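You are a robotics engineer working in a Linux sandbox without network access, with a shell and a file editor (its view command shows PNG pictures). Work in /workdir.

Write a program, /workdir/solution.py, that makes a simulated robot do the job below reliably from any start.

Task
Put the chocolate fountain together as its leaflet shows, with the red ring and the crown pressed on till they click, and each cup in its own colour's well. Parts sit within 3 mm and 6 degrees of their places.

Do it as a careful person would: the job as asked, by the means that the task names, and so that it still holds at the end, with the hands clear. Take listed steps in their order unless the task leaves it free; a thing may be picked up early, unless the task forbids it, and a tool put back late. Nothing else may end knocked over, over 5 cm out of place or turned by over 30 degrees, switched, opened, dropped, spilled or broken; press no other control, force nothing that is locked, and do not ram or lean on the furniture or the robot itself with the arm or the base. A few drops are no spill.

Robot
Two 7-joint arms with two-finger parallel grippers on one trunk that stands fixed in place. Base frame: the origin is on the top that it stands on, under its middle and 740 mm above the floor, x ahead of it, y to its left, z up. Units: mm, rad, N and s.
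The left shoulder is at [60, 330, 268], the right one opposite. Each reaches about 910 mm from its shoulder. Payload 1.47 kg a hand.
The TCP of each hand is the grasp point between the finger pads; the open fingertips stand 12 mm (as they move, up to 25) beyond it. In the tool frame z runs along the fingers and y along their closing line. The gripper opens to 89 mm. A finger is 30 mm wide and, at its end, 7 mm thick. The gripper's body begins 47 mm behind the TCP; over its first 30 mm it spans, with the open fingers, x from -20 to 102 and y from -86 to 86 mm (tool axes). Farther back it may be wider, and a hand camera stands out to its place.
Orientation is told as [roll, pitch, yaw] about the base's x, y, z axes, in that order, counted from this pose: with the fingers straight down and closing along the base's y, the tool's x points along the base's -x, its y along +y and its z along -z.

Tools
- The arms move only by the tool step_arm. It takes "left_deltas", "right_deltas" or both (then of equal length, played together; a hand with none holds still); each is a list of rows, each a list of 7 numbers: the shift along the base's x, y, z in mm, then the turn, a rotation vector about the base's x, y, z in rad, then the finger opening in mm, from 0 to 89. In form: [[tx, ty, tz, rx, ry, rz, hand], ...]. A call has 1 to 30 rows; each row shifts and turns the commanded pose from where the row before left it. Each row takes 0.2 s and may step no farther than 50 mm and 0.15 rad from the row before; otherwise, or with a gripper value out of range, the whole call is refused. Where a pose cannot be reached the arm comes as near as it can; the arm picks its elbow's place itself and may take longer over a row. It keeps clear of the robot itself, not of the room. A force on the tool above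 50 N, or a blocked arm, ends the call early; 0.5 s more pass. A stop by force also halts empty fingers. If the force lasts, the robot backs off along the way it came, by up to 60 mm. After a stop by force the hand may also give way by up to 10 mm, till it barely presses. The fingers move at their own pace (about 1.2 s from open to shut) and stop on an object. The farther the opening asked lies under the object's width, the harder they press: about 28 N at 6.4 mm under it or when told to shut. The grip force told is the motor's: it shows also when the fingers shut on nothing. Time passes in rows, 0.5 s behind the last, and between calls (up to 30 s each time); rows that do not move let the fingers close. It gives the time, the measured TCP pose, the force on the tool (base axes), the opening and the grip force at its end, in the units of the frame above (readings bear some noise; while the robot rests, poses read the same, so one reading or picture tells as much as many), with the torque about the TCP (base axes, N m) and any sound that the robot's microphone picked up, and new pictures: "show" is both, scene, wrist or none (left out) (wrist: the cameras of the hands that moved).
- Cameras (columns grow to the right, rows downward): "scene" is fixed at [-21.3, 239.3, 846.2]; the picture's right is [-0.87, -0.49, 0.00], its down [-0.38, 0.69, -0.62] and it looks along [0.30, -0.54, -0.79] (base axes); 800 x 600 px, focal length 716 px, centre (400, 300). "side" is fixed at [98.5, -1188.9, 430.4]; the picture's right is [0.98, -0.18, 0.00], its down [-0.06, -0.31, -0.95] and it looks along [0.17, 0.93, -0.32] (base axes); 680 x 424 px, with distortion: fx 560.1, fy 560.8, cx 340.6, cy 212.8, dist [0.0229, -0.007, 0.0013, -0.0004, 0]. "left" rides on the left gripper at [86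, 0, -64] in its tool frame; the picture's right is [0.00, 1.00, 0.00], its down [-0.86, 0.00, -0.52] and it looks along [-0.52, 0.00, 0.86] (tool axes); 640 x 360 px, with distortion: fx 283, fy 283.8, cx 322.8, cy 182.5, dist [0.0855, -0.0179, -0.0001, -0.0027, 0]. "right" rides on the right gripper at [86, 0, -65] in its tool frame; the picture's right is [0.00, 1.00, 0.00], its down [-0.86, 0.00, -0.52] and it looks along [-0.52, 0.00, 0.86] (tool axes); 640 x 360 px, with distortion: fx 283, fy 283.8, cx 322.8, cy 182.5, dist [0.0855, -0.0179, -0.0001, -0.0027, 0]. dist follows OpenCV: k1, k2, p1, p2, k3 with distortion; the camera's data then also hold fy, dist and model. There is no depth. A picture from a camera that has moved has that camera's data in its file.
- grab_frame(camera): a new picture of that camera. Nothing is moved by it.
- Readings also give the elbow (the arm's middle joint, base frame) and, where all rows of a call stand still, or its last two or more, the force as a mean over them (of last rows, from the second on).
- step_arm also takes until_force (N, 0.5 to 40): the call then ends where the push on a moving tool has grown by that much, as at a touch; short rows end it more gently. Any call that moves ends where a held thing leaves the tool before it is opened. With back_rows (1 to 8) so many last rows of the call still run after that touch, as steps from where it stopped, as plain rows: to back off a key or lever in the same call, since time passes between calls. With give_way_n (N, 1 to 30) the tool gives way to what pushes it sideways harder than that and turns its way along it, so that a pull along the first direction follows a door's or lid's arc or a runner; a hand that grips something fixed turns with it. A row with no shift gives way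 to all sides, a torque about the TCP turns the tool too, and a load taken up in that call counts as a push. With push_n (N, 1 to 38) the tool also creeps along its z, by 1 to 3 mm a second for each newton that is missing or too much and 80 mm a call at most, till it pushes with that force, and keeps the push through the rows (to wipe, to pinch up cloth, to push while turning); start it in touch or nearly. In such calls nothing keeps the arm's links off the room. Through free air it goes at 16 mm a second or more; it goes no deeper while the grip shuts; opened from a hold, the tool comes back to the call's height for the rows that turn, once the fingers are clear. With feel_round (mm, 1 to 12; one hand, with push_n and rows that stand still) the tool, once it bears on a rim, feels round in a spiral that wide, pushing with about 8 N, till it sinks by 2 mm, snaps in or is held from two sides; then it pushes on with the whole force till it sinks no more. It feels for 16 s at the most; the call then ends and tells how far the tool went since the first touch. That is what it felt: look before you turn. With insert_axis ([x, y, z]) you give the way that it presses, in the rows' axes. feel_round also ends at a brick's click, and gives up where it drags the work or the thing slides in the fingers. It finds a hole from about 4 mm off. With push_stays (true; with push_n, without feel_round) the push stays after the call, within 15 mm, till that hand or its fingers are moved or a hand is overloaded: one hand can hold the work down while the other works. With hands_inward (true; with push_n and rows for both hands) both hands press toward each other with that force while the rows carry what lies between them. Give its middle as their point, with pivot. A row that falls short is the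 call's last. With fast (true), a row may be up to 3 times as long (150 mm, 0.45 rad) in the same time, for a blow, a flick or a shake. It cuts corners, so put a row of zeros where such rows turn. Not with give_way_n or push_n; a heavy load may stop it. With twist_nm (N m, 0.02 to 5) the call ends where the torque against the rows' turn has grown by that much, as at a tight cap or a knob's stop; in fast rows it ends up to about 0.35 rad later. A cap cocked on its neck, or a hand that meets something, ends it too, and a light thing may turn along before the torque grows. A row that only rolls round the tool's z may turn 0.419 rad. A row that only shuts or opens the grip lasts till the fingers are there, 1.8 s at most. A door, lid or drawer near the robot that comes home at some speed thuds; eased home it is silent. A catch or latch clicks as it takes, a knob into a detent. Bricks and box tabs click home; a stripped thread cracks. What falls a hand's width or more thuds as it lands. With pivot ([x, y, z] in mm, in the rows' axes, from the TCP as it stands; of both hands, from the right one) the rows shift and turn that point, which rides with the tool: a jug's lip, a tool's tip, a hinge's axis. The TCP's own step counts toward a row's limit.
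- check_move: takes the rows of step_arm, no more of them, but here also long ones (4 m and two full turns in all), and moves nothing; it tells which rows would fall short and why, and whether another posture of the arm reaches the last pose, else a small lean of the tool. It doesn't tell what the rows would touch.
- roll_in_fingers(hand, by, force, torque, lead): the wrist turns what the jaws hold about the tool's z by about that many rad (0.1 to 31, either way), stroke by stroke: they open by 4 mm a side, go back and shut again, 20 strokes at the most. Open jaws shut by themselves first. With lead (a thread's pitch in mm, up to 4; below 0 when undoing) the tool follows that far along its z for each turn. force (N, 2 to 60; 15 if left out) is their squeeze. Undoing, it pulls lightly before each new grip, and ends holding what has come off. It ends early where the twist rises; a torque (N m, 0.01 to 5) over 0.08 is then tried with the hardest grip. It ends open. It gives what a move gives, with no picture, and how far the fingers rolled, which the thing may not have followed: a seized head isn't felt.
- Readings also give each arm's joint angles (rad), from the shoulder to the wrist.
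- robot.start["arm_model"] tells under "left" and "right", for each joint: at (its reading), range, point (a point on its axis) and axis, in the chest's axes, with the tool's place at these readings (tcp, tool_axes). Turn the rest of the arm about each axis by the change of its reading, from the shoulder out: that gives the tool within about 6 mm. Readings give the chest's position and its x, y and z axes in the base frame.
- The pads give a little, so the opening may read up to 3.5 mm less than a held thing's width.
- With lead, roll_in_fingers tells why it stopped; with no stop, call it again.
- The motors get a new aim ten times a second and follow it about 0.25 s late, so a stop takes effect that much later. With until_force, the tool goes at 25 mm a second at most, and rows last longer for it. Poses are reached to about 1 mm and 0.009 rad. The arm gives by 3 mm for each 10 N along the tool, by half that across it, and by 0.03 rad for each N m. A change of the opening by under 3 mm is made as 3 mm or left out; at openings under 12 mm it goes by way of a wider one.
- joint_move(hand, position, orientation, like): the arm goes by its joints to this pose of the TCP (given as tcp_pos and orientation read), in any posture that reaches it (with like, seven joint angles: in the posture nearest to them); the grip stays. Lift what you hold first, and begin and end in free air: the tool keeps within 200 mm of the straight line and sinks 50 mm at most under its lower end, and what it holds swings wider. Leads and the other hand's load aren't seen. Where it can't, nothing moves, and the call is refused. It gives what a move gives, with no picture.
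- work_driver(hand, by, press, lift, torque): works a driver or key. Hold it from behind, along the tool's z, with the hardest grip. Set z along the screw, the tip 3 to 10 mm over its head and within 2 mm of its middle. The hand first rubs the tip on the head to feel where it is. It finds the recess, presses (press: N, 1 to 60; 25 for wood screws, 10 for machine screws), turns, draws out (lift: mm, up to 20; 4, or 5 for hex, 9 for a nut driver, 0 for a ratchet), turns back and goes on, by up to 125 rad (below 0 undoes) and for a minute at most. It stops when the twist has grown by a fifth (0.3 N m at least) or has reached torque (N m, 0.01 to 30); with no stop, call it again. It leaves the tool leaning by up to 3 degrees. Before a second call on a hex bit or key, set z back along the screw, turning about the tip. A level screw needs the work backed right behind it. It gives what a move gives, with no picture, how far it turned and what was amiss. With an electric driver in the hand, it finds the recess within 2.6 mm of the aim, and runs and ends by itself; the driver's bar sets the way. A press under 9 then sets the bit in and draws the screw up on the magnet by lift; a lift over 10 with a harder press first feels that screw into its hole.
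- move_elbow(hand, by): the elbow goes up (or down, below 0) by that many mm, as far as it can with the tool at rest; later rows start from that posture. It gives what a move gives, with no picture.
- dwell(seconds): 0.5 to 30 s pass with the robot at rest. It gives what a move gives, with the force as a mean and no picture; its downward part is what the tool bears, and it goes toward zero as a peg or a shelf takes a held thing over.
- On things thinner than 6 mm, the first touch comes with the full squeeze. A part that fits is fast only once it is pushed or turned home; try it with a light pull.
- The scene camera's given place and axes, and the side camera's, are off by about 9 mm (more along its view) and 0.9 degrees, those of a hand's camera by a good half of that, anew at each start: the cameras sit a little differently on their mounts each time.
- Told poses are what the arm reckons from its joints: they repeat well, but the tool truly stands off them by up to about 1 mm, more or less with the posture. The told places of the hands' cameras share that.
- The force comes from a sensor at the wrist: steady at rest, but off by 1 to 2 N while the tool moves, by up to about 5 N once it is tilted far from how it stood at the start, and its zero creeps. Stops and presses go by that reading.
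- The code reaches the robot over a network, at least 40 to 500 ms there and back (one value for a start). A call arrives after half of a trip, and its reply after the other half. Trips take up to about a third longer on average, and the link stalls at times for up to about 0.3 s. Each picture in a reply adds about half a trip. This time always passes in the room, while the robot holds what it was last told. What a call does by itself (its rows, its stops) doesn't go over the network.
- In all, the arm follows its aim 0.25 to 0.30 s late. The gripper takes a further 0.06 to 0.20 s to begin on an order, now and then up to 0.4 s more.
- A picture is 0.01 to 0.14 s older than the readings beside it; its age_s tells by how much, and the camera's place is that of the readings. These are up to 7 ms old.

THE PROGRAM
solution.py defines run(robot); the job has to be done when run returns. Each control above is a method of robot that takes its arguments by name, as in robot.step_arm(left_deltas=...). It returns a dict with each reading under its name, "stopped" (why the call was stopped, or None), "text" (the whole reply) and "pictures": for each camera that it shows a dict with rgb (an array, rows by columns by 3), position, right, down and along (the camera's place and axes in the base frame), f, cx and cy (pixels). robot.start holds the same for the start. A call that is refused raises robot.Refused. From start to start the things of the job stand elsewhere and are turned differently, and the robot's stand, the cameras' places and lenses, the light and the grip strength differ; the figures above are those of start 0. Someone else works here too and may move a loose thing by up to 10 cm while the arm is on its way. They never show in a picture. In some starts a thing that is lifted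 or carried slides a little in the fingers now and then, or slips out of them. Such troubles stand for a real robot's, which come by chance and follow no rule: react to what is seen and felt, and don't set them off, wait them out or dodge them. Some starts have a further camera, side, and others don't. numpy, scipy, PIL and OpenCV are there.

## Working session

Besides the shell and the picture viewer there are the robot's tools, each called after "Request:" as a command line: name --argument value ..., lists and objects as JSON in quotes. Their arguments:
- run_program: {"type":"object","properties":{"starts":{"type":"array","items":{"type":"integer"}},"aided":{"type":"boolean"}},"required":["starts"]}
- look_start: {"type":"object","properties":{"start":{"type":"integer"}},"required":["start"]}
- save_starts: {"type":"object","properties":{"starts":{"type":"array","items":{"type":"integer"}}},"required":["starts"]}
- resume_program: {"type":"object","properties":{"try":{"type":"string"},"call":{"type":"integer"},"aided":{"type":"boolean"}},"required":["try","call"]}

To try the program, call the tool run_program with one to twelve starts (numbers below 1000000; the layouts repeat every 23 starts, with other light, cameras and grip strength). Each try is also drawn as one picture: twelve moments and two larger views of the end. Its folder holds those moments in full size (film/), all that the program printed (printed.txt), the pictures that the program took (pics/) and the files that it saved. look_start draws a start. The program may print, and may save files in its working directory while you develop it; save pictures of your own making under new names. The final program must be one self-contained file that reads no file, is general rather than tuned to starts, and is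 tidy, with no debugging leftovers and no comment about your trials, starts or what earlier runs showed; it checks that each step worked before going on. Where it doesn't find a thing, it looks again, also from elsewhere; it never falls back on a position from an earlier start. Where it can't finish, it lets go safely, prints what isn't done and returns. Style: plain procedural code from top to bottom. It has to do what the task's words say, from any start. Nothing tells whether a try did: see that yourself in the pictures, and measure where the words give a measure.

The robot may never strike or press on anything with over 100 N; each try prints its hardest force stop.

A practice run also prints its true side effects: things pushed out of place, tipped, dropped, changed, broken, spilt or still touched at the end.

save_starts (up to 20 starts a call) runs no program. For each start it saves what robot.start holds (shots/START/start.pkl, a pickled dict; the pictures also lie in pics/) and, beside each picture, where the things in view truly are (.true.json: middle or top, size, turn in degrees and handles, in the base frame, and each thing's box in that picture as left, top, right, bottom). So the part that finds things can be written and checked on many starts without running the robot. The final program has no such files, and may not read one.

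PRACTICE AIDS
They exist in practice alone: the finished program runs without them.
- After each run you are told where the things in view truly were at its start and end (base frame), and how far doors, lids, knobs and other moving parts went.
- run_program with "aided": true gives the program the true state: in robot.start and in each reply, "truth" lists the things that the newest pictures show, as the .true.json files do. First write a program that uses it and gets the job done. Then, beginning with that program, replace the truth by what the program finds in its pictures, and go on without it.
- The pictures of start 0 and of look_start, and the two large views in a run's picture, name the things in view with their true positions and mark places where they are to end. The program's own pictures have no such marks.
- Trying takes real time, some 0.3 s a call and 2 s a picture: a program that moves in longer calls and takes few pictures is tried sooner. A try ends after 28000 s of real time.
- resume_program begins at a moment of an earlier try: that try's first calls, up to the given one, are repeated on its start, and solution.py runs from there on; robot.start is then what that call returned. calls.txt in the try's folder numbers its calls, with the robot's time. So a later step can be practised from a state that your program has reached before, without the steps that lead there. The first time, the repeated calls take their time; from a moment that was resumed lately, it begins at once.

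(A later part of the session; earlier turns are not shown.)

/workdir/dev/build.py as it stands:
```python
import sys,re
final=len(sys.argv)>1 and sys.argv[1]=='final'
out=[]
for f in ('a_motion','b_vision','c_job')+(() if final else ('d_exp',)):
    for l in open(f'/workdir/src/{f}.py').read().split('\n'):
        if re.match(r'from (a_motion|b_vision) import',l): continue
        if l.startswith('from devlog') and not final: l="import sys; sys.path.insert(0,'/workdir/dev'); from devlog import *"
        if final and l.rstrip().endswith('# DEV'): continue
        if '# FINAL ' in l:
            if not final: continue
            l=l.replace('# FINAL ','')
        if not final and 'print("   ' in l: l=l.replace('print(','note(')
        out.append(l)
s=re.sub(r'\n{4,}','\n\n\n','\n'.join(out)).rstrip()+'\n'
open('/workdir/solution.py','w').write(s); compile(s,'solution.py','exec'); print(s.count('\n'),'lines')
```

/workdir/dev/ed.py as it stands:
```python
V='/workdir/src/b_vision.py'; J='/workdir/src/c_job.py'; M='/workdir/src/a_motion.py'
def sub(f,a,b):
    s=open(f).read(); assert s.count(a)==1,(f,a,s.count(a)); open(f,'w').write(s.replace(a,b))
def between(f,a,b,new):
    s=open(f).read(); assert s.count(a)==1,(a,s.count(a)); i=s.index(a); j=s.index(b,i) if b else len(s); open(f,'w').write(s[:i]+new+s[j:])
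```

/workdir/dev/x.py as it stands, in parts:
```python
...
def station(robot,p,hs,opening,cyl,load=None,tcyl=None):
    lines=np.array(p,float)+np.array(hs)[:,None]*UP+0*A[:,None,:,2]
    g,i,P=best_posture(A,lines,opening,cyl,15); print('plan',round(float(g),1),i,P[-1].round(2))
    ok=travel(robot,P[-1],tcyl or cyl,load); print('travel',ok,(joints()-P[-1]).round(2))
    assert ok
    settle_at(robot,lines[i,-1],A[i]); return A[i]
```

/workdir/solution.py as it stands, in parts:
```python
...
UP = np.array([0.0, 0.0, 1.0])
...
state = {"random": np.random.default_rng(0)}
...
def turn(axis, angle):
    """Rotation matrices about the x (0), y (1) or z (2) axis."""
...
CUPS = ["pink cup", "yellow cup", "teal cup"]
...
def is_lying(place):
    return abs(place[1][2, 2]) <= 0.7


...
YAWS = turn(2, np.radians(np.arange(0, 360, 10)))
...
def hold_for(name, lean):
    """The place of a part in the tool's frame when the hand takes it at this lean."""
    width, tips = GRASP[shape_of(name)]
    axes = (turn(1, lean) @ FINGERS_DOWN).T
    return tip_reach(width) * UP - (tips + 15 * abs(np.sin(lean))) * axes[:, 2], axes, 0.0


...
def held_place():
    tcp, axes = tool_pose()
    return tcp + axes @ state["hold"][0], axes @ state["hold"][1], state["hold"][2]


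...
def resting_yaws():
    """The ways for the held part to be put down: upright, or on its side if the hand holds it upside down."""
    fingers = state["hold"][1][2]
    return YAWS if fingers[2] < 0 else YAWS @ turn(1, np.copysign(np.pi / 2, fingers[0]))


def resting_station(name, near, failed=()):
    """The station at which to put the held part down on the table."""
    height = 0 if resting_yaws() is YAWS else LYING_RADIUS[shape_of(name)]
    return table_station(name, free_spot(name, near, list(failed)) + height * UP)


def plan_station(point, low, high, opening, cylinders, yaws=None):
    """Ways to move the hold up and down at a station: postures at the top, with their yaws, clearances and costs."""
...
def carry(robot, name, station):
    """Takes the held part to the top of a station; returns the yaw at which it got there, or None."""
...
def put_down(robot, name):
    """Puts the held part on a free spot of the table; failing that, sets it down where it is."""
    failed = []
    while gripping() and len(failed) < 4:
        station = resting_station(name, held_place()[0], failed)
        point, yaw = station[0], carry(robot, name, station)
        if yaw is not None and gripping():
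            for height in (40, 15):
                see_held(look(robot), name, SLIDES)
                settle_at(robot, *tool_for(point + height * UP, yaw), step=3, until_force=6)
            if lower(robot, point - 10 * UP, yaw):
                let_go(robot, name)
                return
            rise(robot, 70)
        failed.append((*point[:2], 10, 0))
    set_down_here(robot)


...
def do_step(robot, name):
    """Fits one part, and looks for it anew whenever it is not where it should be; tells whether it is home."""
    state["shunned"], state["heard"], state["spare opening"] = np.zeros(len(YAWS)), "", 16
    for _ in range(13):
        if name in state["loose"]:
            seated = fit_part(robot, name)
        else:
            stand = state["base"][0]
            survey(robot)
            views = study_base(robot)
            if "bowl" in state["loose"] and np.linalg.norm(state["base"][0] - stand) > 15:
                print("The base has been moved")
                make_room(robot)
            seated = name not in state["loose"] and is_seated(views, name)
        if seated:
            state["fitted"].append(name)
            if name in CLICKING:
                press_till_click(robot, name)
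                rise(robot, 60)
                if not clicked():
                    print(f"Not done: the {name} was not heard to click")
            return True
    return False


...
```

```bash
cd /workdir && sed -n 315,442p src/c_job.py; cat dev/t_dead.py; cat src/d_exp.py
```

```text
def plan_grasp(name, point):
    """Chooses a hold that leaves room to take, carry and fit a part; returns the posture and yaw over it, or None."""
    leans = (0.7, 0.5, 0.85, -0.7, -0.5, -0.85, 0.3, 0) if name in CUPS else (0, 0.2, -0.2, 0.35, -0.35)
    choices = []
    for rank, lean in enumerate(leans):
        state["hold"] = hold_for(name, lean)
        starts, yaws, gaps, costs = plan_station(*table_station(name, point))
        if not len(starts):
            continue
        costs = costs + 0.25 * joint_distance(starts, joints())
        i, room = np.argmin(costs), ENOUGH_ROOM
        if name != "base":
            plan = plan_carry(name, starts, costs, seat_station(name))
            if plan is None:
                continue
            i, room = plan[0], min(plan[3], ENOUGH_ROOM) - 10 * (plan[4] is None)
        choices.append((min(room, gaps[i], 10) - 0.4 * rank, lean, starts[i], yaws[i]))
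        if min(room, gaps[i]) > 8:
            break
    if not choices:
        return None
    _, lean, posture, yaw = max(choices, key=first)
    state["hold"] = hold_for(name, lean)
    note(name, "lean", lean, _)  # DEV
    return posture, yaw


def plan_turning_grasp(name, place):
    """The same for a part that lies or stands upside down: the hand leans, so that it can give it a quarter turn."""
    choices, deeper = [], 9 if name in CUPS else 0
    for rank, lean in enumerate((-0.8, 0.8, -0.65, 0.65, -1, 1, -0.5, 0.5, -1.2, 1.2, -1.4, 1.4)):
        origin, axes, spin = hold_for(name, lean)
        state["hold"] = origin - 7 * (abs(lean) - 0.8) * UP + deeper * axes[:, 2], axes, spin
        ways = place[1] @ turn(2, [0, np.pi])
        if not is_lying(place):
            state["hold"], ways = end_for_end(name, state["hold"]), YAWS @ place[1]
        q, yaws, gaps, costs = plan_station(*table_station(name, place[0]), ways)
        end_gaps = plan_station(*resting_station(name, place[0]))[2] if len(q) else []
        if len(end_gaps):
            best = np.argmin(costs + 0.25 * joint_distance(q, joints()))
            choices.append((min(gaps[best], max(end_gaps), 10) - 0.4 * rank, state["hold"], q[best], yaws[best]))
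    if not choices:
        return None
    _, state["hold"], posture, yaw = max(choices, key=first)
    note(name, "lying lean", np.arcsin(state["hold"][1][0, 2]), _)  # DEV
    return posture, yaw


def follow_path(robot, path, tcp, axes):
    """Moves the tool slowly through these poses, and keeps the arm to the postures planned for them."""
    for part in np.array_split(np.arange(len(path)), 5):
        rows, (here, here_axes) = [], tool_pose()
        for k in part:
            spin = Rotation.from_matrix(axes[k] @ here_axes.T).as_rotvec()
            rows += rows_for(tcp[k] - here, spin, state["opening"], 20)
            here, here_axes = tcp[k], axes[k]
        if not play(robot, rows):
            return False
        trace.append((round(float(np.abs(joints() - path[part[-1]]).max()), 2), round(float(np.linalg.norm(tool_pose()[0] - here))), round(float(held_place()[0][2]))))  # DEV
        if links_apart(joints(), path[part[-1]]) > 20:
            step_joints(robot, path[part[-1]])
        if state["reading"]["stopped"] or np.linalg.norm(tool_pose()[0] - here) > 10:
            return False
    return True


def carry(robot, name, station):
    """Takes the held part to the top of a station; returns the yaw at which it got there, or None."""
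    plan = plan_carry(name, joints()[None], np.zeros(1), station)
    if plan is None:
        return None
    _, posture, yaw, _, path = plan
    if path is None:
        rise_clear(robot)
        arrived = gripping() and travel(robot, posture, obstacles(name), load_balls(name))
    else:
        arrived = follow_path(robot, *path)
    note("   carried", arrived, path is not None, plan[3], trace, state["reading"]["stopped"]); trace.clear()  # DEV
    if arrived and settle_at(robot, *tool_for(station[0] + station[2] * UP, yaw)):
        return yaw
    shun(yaw)
    return None


def go_down_to(robot, name, place, yaw):
    """Lowers the open hand round a part, looking on the way; returns the part's place, or None if it has gone."""
    views = []
    for height in (20, 0):
        views.append(look(robot))
        quality, found = rate(views[-1:], name, place, 8)
        note("   seen", quality, found[0] - place[0])  # DEV
        if quality < least_quality(name, place) - 0.1:
            return None
        note_sightings(views[-1:], name, found, 2)
        calibrate()
        found = rate(views, name, place, 8)[1]
        place, yaw = found, found[1] @ place[1].T @ yaw
        settle_at(robot, *tool_for(place[0] + (held_place()[0][2] - place[0][2]) * UP, yaw))
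        if not move_to(robot, *tool_for(place[0] + height * UP, yaw), step=4, until_force=6):
            note("   blocked", held_place()[0])  # DEV
            state["spare opening"] = 7
            shun(yaw)
            return None
    if settle_at(robot, *tool_for(place[0], yaw)):
        return place
    note("   short", held_place()[0])  # DEV
    shun(yaw)
    return None


def grasp(robot, name, place):
    """Takes hold of a part; tells whether it is in the fingers."""
    plan = plan_grasp(name, place[0]) if is_upright(place) else plan_turning_grasp(name, place)
    if plan is None:
        state["spare opening"] = 7
        state["loose"].pop(name, None)
        return False
    (posture, yaw), (point, _, hover, opening, _) = plan, table_station(name, place[0])
    set_opening(robot, opening)
    if not (travel(robot, posture, obstacles()) and settle_at(robot, *tool_for(point + hover * UP, yaw))):
        note("   not reached", state["reading"]["stopped"])  # DEV
        shun(yaw)
        return False
    state["loose"].pop(name, None)
    place = go_down_to(robot, name, place, yaw)
    if place is not None:
import sys,time,numpy as np,importlib.util
s=importlib.util.spec_from_file_location('m',sys.argv[1]); m=importlib.util.module_from_spec(s); s.loader.exec_module(m); S=m.state
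spin=np.radians(-179)
S.update(reading={"right_joint angles":[0.3,-0.3,0,2.1,0,1.3,0.5],"right_gripper_width":56},opening=56,leaflets=[(485,-430,220)],base=m.upright(np.array([307.,-313,0]),spin),
  wells=dict(zip(m.CUPS,m.WELL_ANGLES)),fitted=list(m.STACK)+['yellow cup'],loose={'pink cup':m.upright(np.array([323.,-611,0]))},shunned=np.zeros(len(m.YAWS)),
  ground=np.float32([[47,-176],[142,-504],[234,-608],[323,-611],[399,-544],[471,-129],[249,-140]]))
S['spare opening']=16; S['left arm']=np.array([[300.,430,380,50]])
n='teal cup'
for xy in ((293,-474),(230,-450),(380,-430),(400,-230),(230,-190)):
  row=[]
  for a in range(-20,340,45):
    S['shunned']=np.zeros(len(m.YAWS))
    axes=m.turn(2,np.radians(a+90))@m.turn(1,np.pi/2); place=(np.array([*xy,20.])-17*axes[:,2],axes,0.); S['loose'][n]=place
    p=m.plan_turning_grasp(n,place)
    if p is None: row.append('NONE'); continue
    if m.resting_yaws() is m.YAWS: row.append('ok'); continue
    S['reading']['right_joint angles']=p[0]; st=m.resting_station(n,place[0]); m.shun_dead_ends(n,st)
    plan=m.plan_carry(n,p[0][None],np.zeros(1),st)
    if plan is None: row.append('NOCARRY'); continue
    place=(st[0],plan[2],0.); S['loose'][n]=place; p=m.plan_turning_grasp(n,place)
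    row.append('relay>'+('NONE' if p is None else 'ok' if m.resting_yaws() is m.YAWS else 'AGAIN'))
  print(xy,row,flush=True)


import os
START = int(os.getcwd().split('start')[-1]) if 'start' in os.getcwd() else 0


def experiment(robot):
    state['spare opening'] = 16
    park_left_arm(robot); survey(robot); study_base(robot)
    names = ["tower", "auger", CUPS[START % 3]]
    for name in names:
        for attempt in range(3):
            if name not in state["loose"]: survey(robot)
            if name in state["loose"] and grasp(robot, name, state["loose"][name]): break
        else: continue
        point = free_spot(name, held_place()[0], [])
        yaw = carry(robot, name, table_station(name, point))
        if yaw is None: put_down(robot, name); continue
        cup = name in CUPS
        for sign in ((-1 if state["hold"][1][2, 0] * -1 < 0 else 1,) if cup else (1, -1)):
            tilted = yaw @ turn(1, sign * (np.pi / 2 if cup else 0.75))
            if cup and tool_for(point, tilted)[1][2, 2] > 0: tilted = yaw @ turn(1, -sign * np.pi / 2)
            flat = tilted[:, 2] * [1, 1, 0] / np.linalg.norm(tilted[:2, 2])
            foot = point - 0.4 * height_of(name) * flat + (LYING_RADIUS[shape_of(name)] * (1.5 if cup else 0.7) + 3) * UP
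            tcp, axes = tool_for(foot, tilted)
            q, ok = follow(joints()[None], tcp[None], axes[None])
            if ok[0] and arm_clearance(q, 50, obstacles(name))[0] > 0 and hand_clearance(tcp, axes, 50, obstacles(name)) > 0: break
        else:
            note("cannot topple", name); put_down(robot, name); continue
        move_to(robot, tcp + 70 * UP, axes); move_to(robot, tcp, axes, step=5, until_force=8)
        set_opening(robot, width_of(name) + 20); rise(robot, 150)
        state["loose"][name] = (foot * [1, 1, 0] + 25 * UP, turn(2, np.arctan2(flat[1], flat[0])) @ turn(1, np.pi / 2), 0)
        note("toppled", name, foot, flat)
    survey(robot)
    for name in names:
        for attempt in range(2):
            state["shunned"] = np.zeros(len(YAWS))
            if name in state["loose"] and is_lying(state["loose"][name]):
                note("lying", name, state["loose"][name][0], state["loose"][name][1][:, 2] * 100)
                fit_part(robot, name)


def cup_experiment(robot):
    state['spare opening'] = 16
    park_left_arm(robot); survey(robot); study_base(robot)
    def turn_it(name, wrongly=False):
        state["shunned"] = np.zeros(len(YAWS))
        if name not in state["loose"]: return note("not found", name)
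        if wrongly: state["loose"][name] = end_for_end(name, state["loose"][name])
        note("turning", name, wrongly, state["loose"][name][0], state["loose"][name][1][:, 2])
        fit_part(robot, name)
        if name not in state["loose"]: state["loose"][name] = upright(tool_pose()[0] * [1, 1, 0])
    for name in CUPS: turn_it(name, True)
    survey(robot)
    for k, name in enumerate(CUPS):
        if name in state["loose"] and is_lying(state["loose"][name]): turn_it(name, k == START % 3)
    survey(robot)
    for name in CUPS:
        note("step", name, do_step(robot, name))


def lying_experiment(robot):
    global plan_grasp, resting_yaws
    state['spare opening'] = 16
    park_left_arm(robot); survey(robot); study_base(robot)
    keep = plan_grasp, resting_yaws
    def leaning(name, point):
        state["hold"] = hold_for(name, 1.0)
        q, yaws, gaps, costs = plan_station(*table_station(name, point))
        if not len(q): return None
        best = np.argmin(costs + 0.25 * joint_distance(q, joints())); return q[best], yaws[best]
    for name in ("bowl", "ring"): do_step(robot, name)
    plan_grasp = leaning
    ok = grasp(robot, "auger", state["loose"]["auger"])
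    resting_yaws = lambda: YAWS @ turn(1, np.copysign(np.pi / 2, state["hold"][1][2][0]))
    if ok: rise(robot, 100); put_down(robot, "auger")
    plan_grasp, resting_yaws = keep
    note("laid down", ok)
    note("step", do_step(robot, "auger"))


def click_experiment(robot):
    park_left_arm(robot); survey(robot); study_base(robot)
    for name in ("bowl", "ring", "auger"):
        if not do_step(robot, name): return
    state["fitted"].remove("auger")
    seat = state["base"][0] + 76 * UP
    yaw = tool_pose()[1] @ state["hold"][1]
    def auger_now():
        look(robot)
        t = [t for t in state["reading"].get("truth") or [] if "auger" in t["name"]]
        return t[0] if t else None
    for k in range(14):
        set_opening(robot, 45)
        settle_at(robot, *tool_for(seat + 60 * UP, yaw))
        lower(robot, seat, yaw); settle_at(robot, *tool_for(seat, yaw))
        set_opening(robot, 16.6)
        rise(robot, 15)
        twisted = turn(2, [0.3, -0.5, 0.1][k % 3]) @ yaw
        move_to(robot, *tool_for(seat + 15 * UP + np.r_[state["random"].normal(0, 0.6, 2), 0], twisted))
        note_free_force(); state["heard"] = ""
        if not work_home(robot, "auger", seat, 0, twisted): note("not home"); break
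        centre_on_pin(robot)
        set_opening(robot, 33.6)
        a = auger_now() if k % 2 else None
        rise(robot, 97)
        b = auger_now()
        note("cycle", k, a and (a["centre"], a["tilt"]), b and (b["centre"], b["tilt"]))
        if not b or b["tilt"] > 10: return
    state["fitted"].append("auger")
    for name in ("tower", "crown"):
        if not do_step(robot, name): return


def slid_experiment(robot):
    global see_held, play
    state['spare opening'] = 16
    park_left_arm(robot); survey(robot); study_base(robot); make_room(robot)
    keep, keep_play = see_held, play
    def loud_play(robot, rows, hand="right", **o):
        ok = keep_play(robot, rows, hand, **o)
        if not ok: note("   ended", tool_pose()[0], np.array(state["reading"]["right_force"]), state["reading"]["stopped"][:110])
        return ok
    play = loud_play
    def misbelieve(by):
        origin, axes, spin = state["hold"]; state["hold"] = origin + by * axes[:, 2], axes, spin
    state["shunned"] = np.zeros(len(YAWS))
    if grasp(robot, "auger", state["loose"]["auger"]):
        rise(robot, 60); misbelieve(28); see_held = lambda *a: False
        put_down(robot, "auger"); see_held = keep
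    note("put down test over")
    survey(robot); study_base(robot)
    for name in ("bowl", "ring"): do_step(robot, name)
    if "auger" in state["loose"] and grasp(robot, "auger", state["loose"]["auger"]):
        rise(robot, 60); misbelieve(20); see_held = lambda *a: True
        state["shunned"] = np.zeros(len(YAWS))
        ok = insert(robot, "auger"); see_held = keep
        note("insert test", ok)
        if ok: let_go(robot, "auger")
        else: put_down(robot, "auger")
    note("step", do_step(robot, "auger"))
```

```bash
cd /workdir && cat runs/048_start203/printed.txt; echo ----; cat runs/048_start201/printed.txt; echo; cat src/a_motion.py
```

```text
The teal cup left the fingers
The teal cup is not upright; turning it
The teal cup was not taken; trying again
The teal cup is not upright; turning it
The teal cup was not taken; trying again
The teal cup was not taken; trying again
The teal cup was not taken; trying again
Not done: teal cup
----
A move ended early at [ 266. -207.  101.]: stopped in row 1 (right hand): the force on the tool passed its limit at 50 N (the readings are from after the stop)
All parts are seen in their places

"""Assemble the chocolate fountain with the right arm and its hand camera. Units: mm, rad, N."""
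import cv2
import numpy as np
from scipy.ndimage import gaussian_filter1d
from scipy.optimize import least_squares, linear_sum_assignment
from scipy.spatial.transform import Rotation

UP = np.array([0.0, 0.0, 1.0])
FINGERS_DOWN = np.diag([-1.0, 1.0, -1.0])

# ---------------------------------------------------------------- the arm

SHOULDER = {"left": np.array([60.0, 330, 268]), "right": np.array([60.0, -330, 268])}
MIRROR = {"left": np.array([-1, 1, -1, 1, -1, 1, -1]), "right": np.ones(7)}
UPPER_ARM = np.array([52.5, 0, 293])
FOREARM = np.array([-77.5, 0, 342.5])
WRIST_TO_TCP = np.array([-76, 0, 246.8])
JOINT_LOW = np.array([-2.95, -1.75, -2.95, 0.3, -2.95, -1.55, -2.92])
JOINT_HIGH = np.array([2.95, 1.75, 2.95, 3.0, 2.95, 2.9, 2.92])
# Capsules round the links: link, one end, other end, radius.
CAPSULES = [
    (0, (0, 0, -260), (0, 0, -190), 70), (0, (0, 0, -160), (0, 0, -130), 58),
    (1, (0, 5, -108), (0, -8, 0), 56), (1, (0, 0, -40), (0, 31, 0), 52),
    (2, (0, 76, 0), (0, 74, 100), 52), (2, (0, 60, 105), (0, 0, 110), 48), (2, (0, 0, 40), (0, 0, 170), 44),
    (3, (0, 0, 170), (52, 5, 293), 46),
    (4, (0, 5, 0), (0, -70, 0), 43), (4, (0, -65, 0), (-70, -50, 70), 36), (4, (-77, 0, 90), (-77, 0, 170), 42),
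    (5, (0, 0, -170), (0, -55, -70), 38), (5, (0, -55, -70), (0, -55, 0), 32),
    (6, (0, -40, 0), (5, 7, 0), 42), (6, (0, 0, 0), (-76, 0, 0), 38), (6, (-76, 0, -10), (-76, 0, 80), 39),
]
ARM_BALLS = np.array([(link, *point, radius) for link, a, b, radius in CAPSULES
                      for point in np.linspace(a, b, int(np.linalg.norm(np.subtract(a, b)) / 32) + 2)])
ARM_LINK = ARM_BALLS[:, 0].astype(int)
SELF_MARGIN, ENOUGH_ROOM = 15, 15

state = {"random": np.random.default_rng(0)}


def first(items):
    return items[0]


def turn(axis, angle):
    """Rotation matrices about the x (0), y (1) or z (2) axis."""
    angle = np.asarray(angle, float)
    i, j = (axis + 1) % 3, (axis + 2) % 3
    out = np.zeros(angle.shape + (3, 3))
    out[..., axis, axis] = 1
    out[..., i, i] = out[..., j, j] = np.cos(angle)
    out[..., j, i] = np.sin(angle)
    out[..., i, j] = -np.sin(angle)
    return out


def link_frames(q, hand="right"):
    """Origins and axes of the foot, the six links and the tool."""
    q = np.asarray(q, float) * MIRROR[hand] + [0, 0, 0, 0, 0, 0, np.pi]
    axes = [turn(2, 0 * q[..., 0])]
    for j in range(7):
        axes.append(axes[-1] @ turn(1 if j % 2 else 2, q[..., j]))
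    shoulder = SHOULDER[hand] + 0 * q[..., :3]
    elbow = shoulder + axes[3] @ UPPER_ARM
    wrist = elbow + axes[4] @ FOREARM
    tcp = wrist + axes[6] @ WRIST_TO_TCP
    return np.stack([shoulder] * 4 + [elbow, wrist, wrist, tcp], -2), np.stack(axes, -3)


def postures(tcp, axes):
    """Postures of the right arm for each of these tool poses, with the index of the pose that each reaches."""
    q7 = np.linspace(-2.85, 2.85, 58)
    link6 = axes[:, None] @ turn(2, -q7 - np.pi)
    d = np.einsum("nkji,nj->nki", link6, SHOULDER["right"] - tcp) + WRIST_TO_TCP
    a, b = np.linalg.norm(UPPER_ARM), np.linalg.norm(FOREARM)
    bend = np.arccos(UPPER_ARM[2] / a) + np.arccos(FOREARM[2] / b)
    found = []
    with np.errstate(invalid="ignore"):
        q4 = np.arccos(((d * d).sum(-1) - a * a - b * b) / (2 * a * b)) + bend
        u = -FOREARM - turn(1, -q4) @ UPPER_ARM
        roll = np.arcsin(-d[..., 1] / u[..., 0])
        for q5 in (roll, np.pi - roll):
            q6 = np.arctan2(u[..., 0] * np.cos(q5), u[..., 2]) - np.arctan2(d[..., 0], d[..., 2])
            m = link6 @ turn(1, -q6) @ turn(2, -q5) @ turn(1, -q4)
            for s in (1, -1):
                found.append(np.stack([np.arctan2(s * m[..., 1, 2], s * m[..., 0, 2]), s * np.arccos(m[..., 2, 2]),
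                                       np.arctan2(s * m[..., 2, 1], -s * m[..., 2, 0]), q4, q5, q6, q7 + 0 * q4], -1))
        q = (np.concatenate(found, 1) + np.pi) % (2 * np.pi) - np.pi
    allowed = ((q > JOINT_LOW) & (q < JOINT_HIGH)).all(-1)
    return q[allowed], np.nonzero(allowed)[0]


def follow(q, tcp, axes):
    """The postures once the tool has gone on to these poses with least motion of the joints, and which got there."""
    for _ in range(30):
        origins, frames = link_frames(q)
        error = np.hstack([tcp - origins[:, 7], 150 * np.cross(frames[:, 7], axes, axis=-2).sum(-1)])
        size = np.linalg.norm(error, axis=1) + 1e-9
        if size.max() < 1:
            break
        spin = np.stack([frames[:, j + 1, :, 1 if j % 2 else 2] for j in range(7)], 1)
        jacobian = np.concatenate([np.cross(spin, origins[:, 7:] - origins[:, 1:]), 300 * spin], -1)
        wanted = (error * np.minimum(20 / size, 1)[:, None])[..., None]
        q = q + (jacobian @ np.linalg.solve(jacobian.swapaxes(1, 2) @ jacobian + 10 * np.eye(6), wanted))[..., 0]
    return q, size < 3


def tip_reach(opening):
    """How far the fingertips stand beyond the TCP."""
    return np.sqrt(55 ** 2 - (opening / 2 - 9) ** 2) - 30


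def finger_balls(opening):
    tip, y = tip_reach(opening), opening / 2
    one = [(x, y + 3.5, tip - z, 3.5) for x in (-12, 0, 12) for z in (3, 13, 24, 36)]
    one += [(0, y + 5.5, tip - z, 7) for z in (17, 29, 41)] + [(x, y + 3, tip - 52, 7) for x in (-8, 8)]
    return np.vstack([one, np.array(one) * [1, -1, 1, 1]])


def palm_balls(opening):
    tip, y = tip_reach(opening), opening / 2
    side = [(0, y + 17, tip - 55, 9), (0, y + 31, tip - 72, 13), (0, y + 18, tip - 83, 10), (-9, 39, -58, 10),
            (9, 39, -58, 10), (0, 28, -69, 22), (0, 22, -95, 28), (0, 13, -125, 33)]
    middle = [(0, 0, -69, 22), (-37, 0, -88, 20), (-37, 0, -103, 20), (89, 0, -73, 17), (70, 0, -97, 10),
              (52, 0, -108, 10), (0, 0, -160, 39)]
    return np.vstack([side, np.array(side) * [1, -1, 1, 1], middle])


def carried(balls, origin, axes):
    """Balls given in a moving frame, in the base frame."""
    centres = origin[..., None, :] + balls[:, :3] @ axes.swapaxes(-1, -2)
    return np.concatenate([centres, balls[:, 3:] + 0 * centres[..., :1]], -1)


def arm_balls(q, hand="right"):
    origins, axes = link_frames(q, hand)
    local = ARM_BALLS[:, 1:] * [1, -1 if hand == "left" else 1, 1, 1]
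    return np.concatenate([carried(local[ARM_LINK == k], origins[..., k, :], axes[..., k, :, :]) for k in range(7)], -2)


def gap_between(a, b):
    """Least gap between two sets of balls."""
    a, b = a.astype(np.float32), b.astype(np.float32)
    p, q = a[..., :3], b[..., :3]
    square = (p * p).sum(-1)[..., None] + (q * q).sum(-1)[..., None, :] - 2 * p @ q.swapaxes(-1, -2)
    return (np.sqrt(np.abs(square)) - a[..., 3:] - b[..., None, :, 3]).min((-1, -2))


def gap_to_room(balls, cylinders):
    """Least gap from balls to upright cylinders (x, y, radius, top) and to the leaflets."""
    x, y, z, radius = np.moveaxis(balls.astype(np.float32), -1, 0)
    gap = np.full(x.shape, 999, np.float32)
    for cx, cy, r, top in np.array(cylinders, np.float32).reshape(-1, 4):
        side, over = np.hypot(x - cx, y - cy) - r, z - top
        gap = np.minimum(gap, np.where((side > 0) & (over > 0), np.hypot(side, over), np.maximum(side, over)))
    for foot_x, foot_y, half_width in state["leaflets"]:
        face = (foot_x - x) * 0.85 + z * 0.53
        gap = np.minimum(gap, np.maximum(np.maximum(face, z - 270), np.abs(y - foot_y) - half_width))
        gap = np.minimum(gap, np.maximum(foot_x + 160 - x, z - 380))
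    return (gap - radius).min(-1)


def hand_clearance(tcp, axes, opening, cylinders, load=None):
    """Clearance of the hand and what it holds; the palm has to stay well above the table as well."""
    palm, fingers = carried(palm_balls(opening), tcp, axes), carried(finger_balls(opening), tcp, axes)
    gap = np.minimum(gap_to_room(palm, cylinders), gap_to_room(fingers, cylinders) + 6)
    if load is not None:
        gap = np.minimum(gap, gap_to_room(carried(load, tcp, axes), cylinders))
    return np.minimum(gap, (palm[..., 2] - palm[..., 3]).min(-1) - 8)


def arm_clearance(q, opening, cylinders, load=None):
    """Clearance of the right arm from the room, from itself and from the left arm."""
    origins, axes = link_frames(q)
    arm = arm_balls(q)
    hand = np.vstack([palm_balls(opening), finger_balls(opening)[::3]] + ([] if load is None else [load]))
    hand = carried(hand, origins[:, 7], axes[:, 7])
    moving = arm[:, ARM_LINK >= 2]
    wrist = np.concatenate([arm[:, ARM_LINK == 6], hand], 1)
    own = np.min([gap_between(arm[:, ARM_LINK <= 3], wrist), gap_between(arm[:, ARM_LINK <= 2], arm[:, ARM_LINK == 5]),
                  gap_between(arm[:, ARM_LINK <= 1], arm[:, ARM_LINK == 4])], 0)
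    other = gap_between(np.concatenate([moving[:, ::2], hand[:, :23]], 1), state["left arm"])
    limits = np.minimum(q - JOINT_LOW, JOINT_HIGH - q).min(-1)
    return np.min([gap_to_room(moving, cylinders) - 12, (moving[..., 2] - moving[..., 3]).min(-1) - 35,
                   own - SELF_MARGIN, other - 35, 8 + 200 * limits], 0)


def free_postures(axes, lines, opening, cylinders, penalty):
    """Ways for the arm to follow one of several lines of points, each line with its own tool orientation.

    Returns the postures at the end of the line and, for each, its line's index, its clearance and a cost."""
    room = hand_clearance(lines, axes[:, None], opening, cylinders).min(1)
    roomy = np.nonzero(room > 0)[0]
    q, index = postures(lines[roomy, 0], axes[roomy])
    index = roomy[index]
    gap, awkward = room[index], 0.5 * np.abs(q[:, [2, 4]]).sum(1) + 4 * (np.abs(q[:, 6]) > 2.4)
    for k in range(lines.shape[1]):
        if len(q):
            q, reached = follow(q, lines[index, k], axes[index])
            gap = np.minimum(gap, arm_clearance(q, opening, cylinders)) - 999 * ~reached
            merit = np.minimum(gap, ENOUGH_ROOM) - penalty[index]
            kept = np.nonzero((gap > 0) & (merit > merit.max() - 10))[0]
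            kept = kept[np.argsort(gap[kept])[::-1][::len(kept) // 400 + 1]]
            q, index, gap, awkward = q[kept], index[kept], gap[kept], awkward[kept]
    return q, index, gap, awkward + penalty[index] - np.minimum(gap, ENOUGH_ROOM)


def joint_distance(a, b):
    return np.abs(a - b) @ [1, 1, 2, 1, 2, 1, 0.7]


def links_apart(a, b):
    """How far the elbow, the wrist or the tool stand apart in two postures."""
    return np.linalg.norm(link_frames(a)[0] - link_frames(b)[0], axis=-1).max()


# ---------------------------------------------------------------- moving

def joints():
    return np.array(state["reading"]["right_joint angles"], float)


def tool_pose(hand="right"):
    reading = state["reading"]
    return (np.array(reading[hand + "_tcp_pos"], float),
            Rotation.from_euler("xyz", reading[hand + "_orientation"]).as_matrix() @ FINGERS_DOWN)


def rows_for(shift, spin, opening, step):
    count = int(max(np.linalg.norm(shift) / step, np.linalg.norm(spin) / 0.1)) + 1
    return [[*(np.r_[shift, spin] / count).tolist(), float(opening)]] * count


def report_stop():
    """Tells of a move that met something; whether a part is still held is checked by the steps that carry it."""
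    reason = state["reading"]["stopped"].split(";")[0]
    if "held thing" not in reason:
        print(f"A move ended early at {tool_pose()[0].round()}: {reason}")


def play(robot, rows, hand="right", **options):
    """Plays rows; tells whether they ran to their end."""
    for k in range(0, len(rows), 30):
        state["reading"] = robot.step_arm(**{hand + "_deltas": rows[k:k + 30]}, **options)
        state["heard"] += str(state["reading"].get("heard", ""))
        if np.abs(state["reading"][hand + "_force"]).max() > 45 or "force" in str(state["reading"]["stopped"]) and "until_force" not in options: print("   STOP", sys._getframe(1).f_code.co_name, sys._getframe(2).f_code.co_name, state["reading"]["stopped"], state["reading"][hand + "_force"])  # DEV
        if state["reading"]["stopped"]:
            if not options:
                report_stop()
            return False
    return True


def move_to(robot, tcp, axes=None, step=25, **options):
    """Moves the right tool in a straight line; tells whether nothing stopped it."""
    here, here_axes = tool_pose()
    spin = np.zeros(3) if axes is None else Rotation.from_matrix(axes @ here_axes.T).as_rotvec()
    return play(robot, rows_for(tcp - here, spin, state["opening"], step), **options)


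def settle_at(robot, tcp, axes, step=10, **options):
    """Corrects the tool's pose till the readings agree with it, or till something stops it."""
    for _ in range(3):
        here, here_axes = tool_pose()
        if np.linalg.norm(here - tcp) < 0.5 and np.abs(here_axes - axes).max() < 0.005:
            break
        if not move_to(robot, tcp, axes, step, **options):
            break
    return np.linalg.norm(tool_pose()[0] - tcp) < 2


def set_opening(robot, opening):
    state["opening"] = opening
    play(robot, [[0, 0, 0, 0, 0, 0, float(opening)]])


def park_left_arm(robot):
    here = tool_pose("left")[0]
    lift = np.array([0, 0, max(380 - here[2], 0)])
    away = np.array([300, 430, 380]) - here - lift
    play(robot, rows_for(lift, np.zeros(3), 89, 40) + rows_for(away, np.zeros(3), 89, 40), "left")
    q = state["reading"]["left_joint angles"]
    state["left arm"] = np.vstack([arm_balls(q, "left"), carried(palm_balls(89), *tool_pose("left"))])[::2]


def route_clearance(route, cylinders, load):
    """Clearance along a route through joint space; more is asked of its middle than of its ends."""
    q = np.vstack([np.linspace(a, b, int(np.abs(b - a).max() / 0.07) + 2) for a, b in zip(route, route[1:])])
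    origins, axes = link_frames(q)
    tcp, opening = origins[:, 7], state["reading"]["right_gripper_width"]
    from_ends = np.minimum(*(np.linalg.norm(origins[:, 4:] - origins[k, 4:], axis=-1).max(1) for k in (0, -1)))
    hand = hand_clearance(tcp, axes[:, 7], opening, cylinders, load)
    arm = arm_clearance(q, opening, cylinders, load)
    low = carried(finger_balls(opening) if load is None else load, tcp, axes[:, 7])
    height = (low[..., 2] - low[..., 3]).min(1)
    slack = np.inf
    for gap, wanted in ((hand, 35), (arm, 10), (height, 150)):
        floor = min(gap[0], gap[-1], wanted) - 3
        slack = min(slack, (gap - np.minimum(floor + 0.15 * np.maximum(from_ends - 40, 0), wanted - 3)).min())
    return slack


def find_route(start, goal, cylinders, load):
    """A clear route through joint space, by way of one or two more postures if need be."""
    random = state["random"]
    route, slack = [start, goal], route_clearance([start, goal], cylinders, load)
    for k in range(1500):
        if slack >= 0:
            break
        if k % 2 and len(route) > 2:
            vias = [via + random.normal(0, 0.1, 7) for via in route[1:-1]]
        else:
            vias = [start + t * (goal - start) + random.normal(0, min(0.15 + k / 300, 0.9), 7)
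                    for t in ([0.5] if k % 4 else [0.2, 0.8])]
        trial = [start, *np.clip(vias, JOINT_LOW, JOINT_HIGH), goal]
        trial_slack = route_clearance(trial, cylinders, load)
        if trial_slack > slack:
            route, slack = trial, trial_slack
    if slack < 0: print("   route", k, round(float(slack), 1))  # DEV
    return route if slack > -8 else None


def step_joints(robot, q):
    """One move by the joints towards a posture; tells whether the robot accepted it."""
    origins, axes = link_frames(q)
    orientation = Rotation.from_matrix(axes[7] @ FINGERS_DOWN).as_euler("xyz")
    try:
        state["reading"] = robot.joint_move(hand="right", position=origins[7].tolist(),
                                            orientation=orientation.tolist(), like=q.tolist())
    except robot.Refused:
        print("   refused", joints().round(2), q.round(2), str(sys.exc_info()[1])[:160])  # DEV
        return False
    if links_apart(joints(), q) > 50 or state["reading"]["stopped"]: print("   landed off", round(links_apart(joints(), q)), (joints() - q).round(2), q.round(2), state["reading"]["stopped"])  # DEV
    if state["reading"]["stopped"]:
        report_stop()
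    return True


def travel(robot, goal, cylinders, load=None):
    """Goes to a posture in short moves by the joints; plans anew where the arm strays from the route."""
    route = None
    for _ in range(40):
        route = route or find_route(joints(), goal, cylinders, load)
        if route is None:
            return False
        here, target = route[:2]
        length = np.abs(target - here)[:6].max() + 1e-6
        for stride in (0.8, 0.4, 0.55, 0.25, 0.12):
            share = 1 / np.ceil(length / stride)
            route[0] = here + share * (target - here)
            if step_joints(robot, route[0]):
                break
        else:
            return False
        if state["reading"]["stopped"]:
            return False
        if links_apart(joints(), route[0]) > 60:
            if share == 1 and len(route) == 2:
                return False
            route = None
        elif share == 1:
            route = route[1:]
            if len(route) == 1:
                return True
    return False


def go_to_any(robot, axes, points, opening, cylinders, penalty):
    """Takes the empty hand to the handiest of several poses; tells whether it got there."""
    q, _, _, cost = free_postures(axes, points[:, None], opening, cylinders, penalty)
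    cost = cost + 0.25 * joint_distance(q, joints())
    for _ in range(2):
        if len(q) and travel(robot, q[np.argmin(cost)], cylinders):
            return True
        cost = cost + 20 * (joint_distance(q, q[np.argmin(cost)]) < 2) if len(q) else cost
    return False
```

```bash
cd /workdir/dev && cat > /tmp/e13.py <<'EOF'
from ed import *
sub(J, '''def plan_turning_grasp(name, place):
    """The same for a part that lies or stands upside down: the hand leans, so that it can give it a quarter turn."""
    choices, deeper = [], 9 if name in CUPS else 0
    for rank, lean in enumerate((-0.8, 0.8, -0.65, 0.65, -1, 1, -0.5, 0.5, -1.2, 1.2, -1.4, 1.4)):
        origin, axes, spin = hold_for(name, lean)
        state["hold"] = origin - 7 * (abs(lean) - 0.8) * UP + deeper * axes[:, 2], axes, spin
        ways = place[1] @ turn(2, [0, np.pi])
''', '''def turning_hold(name, lean):
    origin, axes, spin = hold_for(name, lean)
    return origin - 7 * (abs(lean) - 0.8) * UP + (9 if name in CUPS else 0) * axes[:, 2], axes, spin


def plan_turning_grasp(name, place):
    """The same for a part that lies or stands upside down: the hand leans, so that it can give it a quarter turn.

    Where there is no room for that, a lying part is taken from above, only to be laid down elsewhere."""
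    choices = []
    for rank, lean in enumerate((-0.8, 0.8, -0.65, 0.65, -1, 1, -0.5, 0.5, -1.2, 1.2, -1.4, 1.4, -1.6, 1.6, -2, 2)):
        if abs(lean) > 1.5 and (choices or not is_lying(place)):
            break
        state["hold"], ways = turning_hold(name, lean), place[1] @ turn(2, [0, np.pi])
''')
sub(J, '''def follow_path(robot, path, tcp, axes):''', '''def shun_dead_ends(name, station):
    """Makes the planner lay the held part down in a direction that leaves the hand room to stand it up next."""
    hold, ways, usable = state["hold"], resting_yaws(), np.zeros(len(YAWS), bool)
    state["shunned"] = np.zeros(len(YAWS))
    for lean in (-0.8, 0.8):
        state["hold"] = turning_hold(name, lean)
        for roll in (0, np.pi):
            roomy = plan_station(*station, ways @ turn(2, roll))[1]
            usable |= (ways[:, :, 2] @ roomy[:, :, 2].T > 0.999).any(1)
    state["hold"], state["shunned"] = hold, 12 * ~usable


def follow_path(robot, path, tcp, axes):''')
sub(J, '''        station = resting_station(name, held_place()[0], failed)
        point, yaw = station[0], carry(robot, name, station)
''', '''        station = resting_station(name, held_place()[0], failed)
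        if resting_yaws() is not YAWS:
            shun_dead_ends(name, station)
        point, yaw = station[0], carry(robot, name, station)
''')
sub(J, "    for _ in range(13):\n        if name in state[\"loose\"]:", "    for _ in range(19):\n        if name in state[\"loose\"]:")
EOF
PYTHONPATH=. python3 /tmp/e13.py && cd .. && python3 dev/build.py final && python3 dev/lint.py; cp solution.py /tmp/v13.py; cp dev/final_v12.py solution.py; time python3 dev/t_dead.py /tmp/v13.py
```

```text
1668 lines
unused top ['run']
(293, -474) ['relay>ok', 'relay>ok', 'ok', 'ok', 'ok', 'ok', 'ok', 'ok']
(230, -450) ['relay>ok', 'relay>ok', 'relay>ok', 'ok', 'ok', 'ok', 'ok', 'ok']
(380, -430) ['relay>ok', 'relay>ok', 'relay>ok', 'ok', 'ok', 'ok', 'relay>ok', 'ok']
(400, -230) ['ok', 'ok', 'relay>ok', 'relay>ok', 'relay>ok', 'relay>ok', 'relay>ok', 'ok']
(230, -190) ['ok', 'ok', 'relay>ok', 'relay>ok', 'relay>ok', 'relay>ok', 'ok', 'ok']
real	0m42.422s
user	0m40.867s
sys	0m1.545s
```

```bash
cd /workdir && ls runs/048_start201 runs/048_start201/film; sed -n 1,60p src/b_vision.py
```

```text
runs/048_start201:
calls.txt
film
film.png
pics
printed.txt
solution.py

runs/048_start201/film:
00_0s.png
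01_34s.png
02_94s.png
03_119s.png
04_193s.png
05_275s.png
06_379s.png
07_525s.png
08_717s.png
09_841s.png
10_984s.png
11_1133s.png
from a_motion import *  # DEV

# ---------------------------------------------------------------- the parts' shapes

# Sections (radius, height) of the turned parts; each begins with the inner and outer edge of its upper rim.
SECTION = {
    "base": [(17, 75), (17, 50), (58, 50), (62.5, 0), (0, 0), (0, 75)],
    "well": [(20.4, 19), (24.2, 19), (24, 0), (0, 0), (0, 11), (20.3, 11)],
    "bowl": [(63, 28), (66, 28), (63.5, 11.5), (53, 0), (21, 0), (17.2, 4), (17.2, 16), (21, 16), (21, 4), (49, 4),
             (60.5, 14)],
    "ring": [(17.2, 9.5), (22, 9), (21.6, 0), (17.2, 1)],
    "auger": [(4, 122), (4, 102), (5.5, 102), (5.5, 14), (12.5, 14), (12.5, 0), (0, 0), (0, 122)],
    "tower": [(14.3, 136), (17.3, 135), (17.3, 111), (20.3, 110.5), (20.3, 83), (23.3, 82.5), (23.3, 53), (26.3, 52),
              (26.2, 0), (14.3, 0)],
    "large tier": [(23.9, 27), (27.3, 27), (27.3, 15.5), (48, 9.2), (51.8, 0), (23.9, 12.6)],
    "medium tier": [(20.9, 27), (24.3, 27), (24.3, 15.5), (39, 9.2), (42.8, 0), (20.9, 12.6)],
    "small tier": [(17.9, 27), (21.3, 27), (21.3, 15.5), (31, 9.2), (34.8, 0), (17.9, 12.6)],
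    "crown": [(21.8, 24), (24.9, 24), (21, 12), (21, 0), (18, 0), (7.6, 12), (18, 12.5)],
    "cup": [(16.75, 34), (20.1, 34), (20, 0), (0, 0), (0, 6), (16.75, 6)],
}
BULK = {"base": [(62.5, 50), (17, 87)], "tower": [(26.3, 53), (23.3, 83), (20.3, 111), (17.3, 136)],
        "auger": [(13, 100), (5, 122)], "large tier": [(52, 14), (27.3, 27)], "medium tier": [(43, 14), (24.3, 27)],
        "small tier": [(35, 14), (21.3, 27)]}
SEAT = {"bowl": 50, "ring": 66, "auger": 76, "tower": 54, "large tier": 94, "medium tier": 124, "small tier": 152,
        "crown": 182, "cup": 10.5}
LYING_RADIUS = {"auger": 13, "tower": 26, "cup": 20}
CUPS = ["pink cup", "yellow cup", "teal cup"]
LEAFLET = np.array([166, 210, 265])
WELL_RADIUS, WELL_ANGLES = 94, np.radians([-40, 0, 40])
FLIGHT_RADIUS, FLIGHT_PITCH, FLIGHT_THICKNESS, FLIGHT_ENDS = 13.1, 20, 2.2, (17, 98)


def heading(angle):
    return np.stack([np.cos(angle), np.sin(angle), 0 * np.asarray(angle)], -1)


def pieces_of(name, spin):
    """The turned pieces of a thing: their shapes and where they stand."""
    pieces = [(shape_of(name), np.zeros(3))]
    if name == "base":
        pieces += [("well", WELL_RADIUS * heading(spin + angle)) for angle in WELL_ANGLES]
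        pieces += [(shape_of(part), seat_of(part, spin)) for part in state["fitted"]]
    return pieces


def seat_of(name, spin):
    """Where a part's foot belongs, from the middle of the base's foot."""
    aside = WELL_RADIUS * heading(spin + state["wells"][name]) if name in CUPS else 0
    return aside + SEAT[shape_of(name)] * UP


def shape_of(name):
    return "cup" if name.endswith("cup") else name


def height_of(name):
    return max(z for _, z in SECTION[shape_of(name)])


def inside(shape, points, spin):
```

```bash
cd /workdir && python3 dev/build.py
```

```text
1845 lines
```

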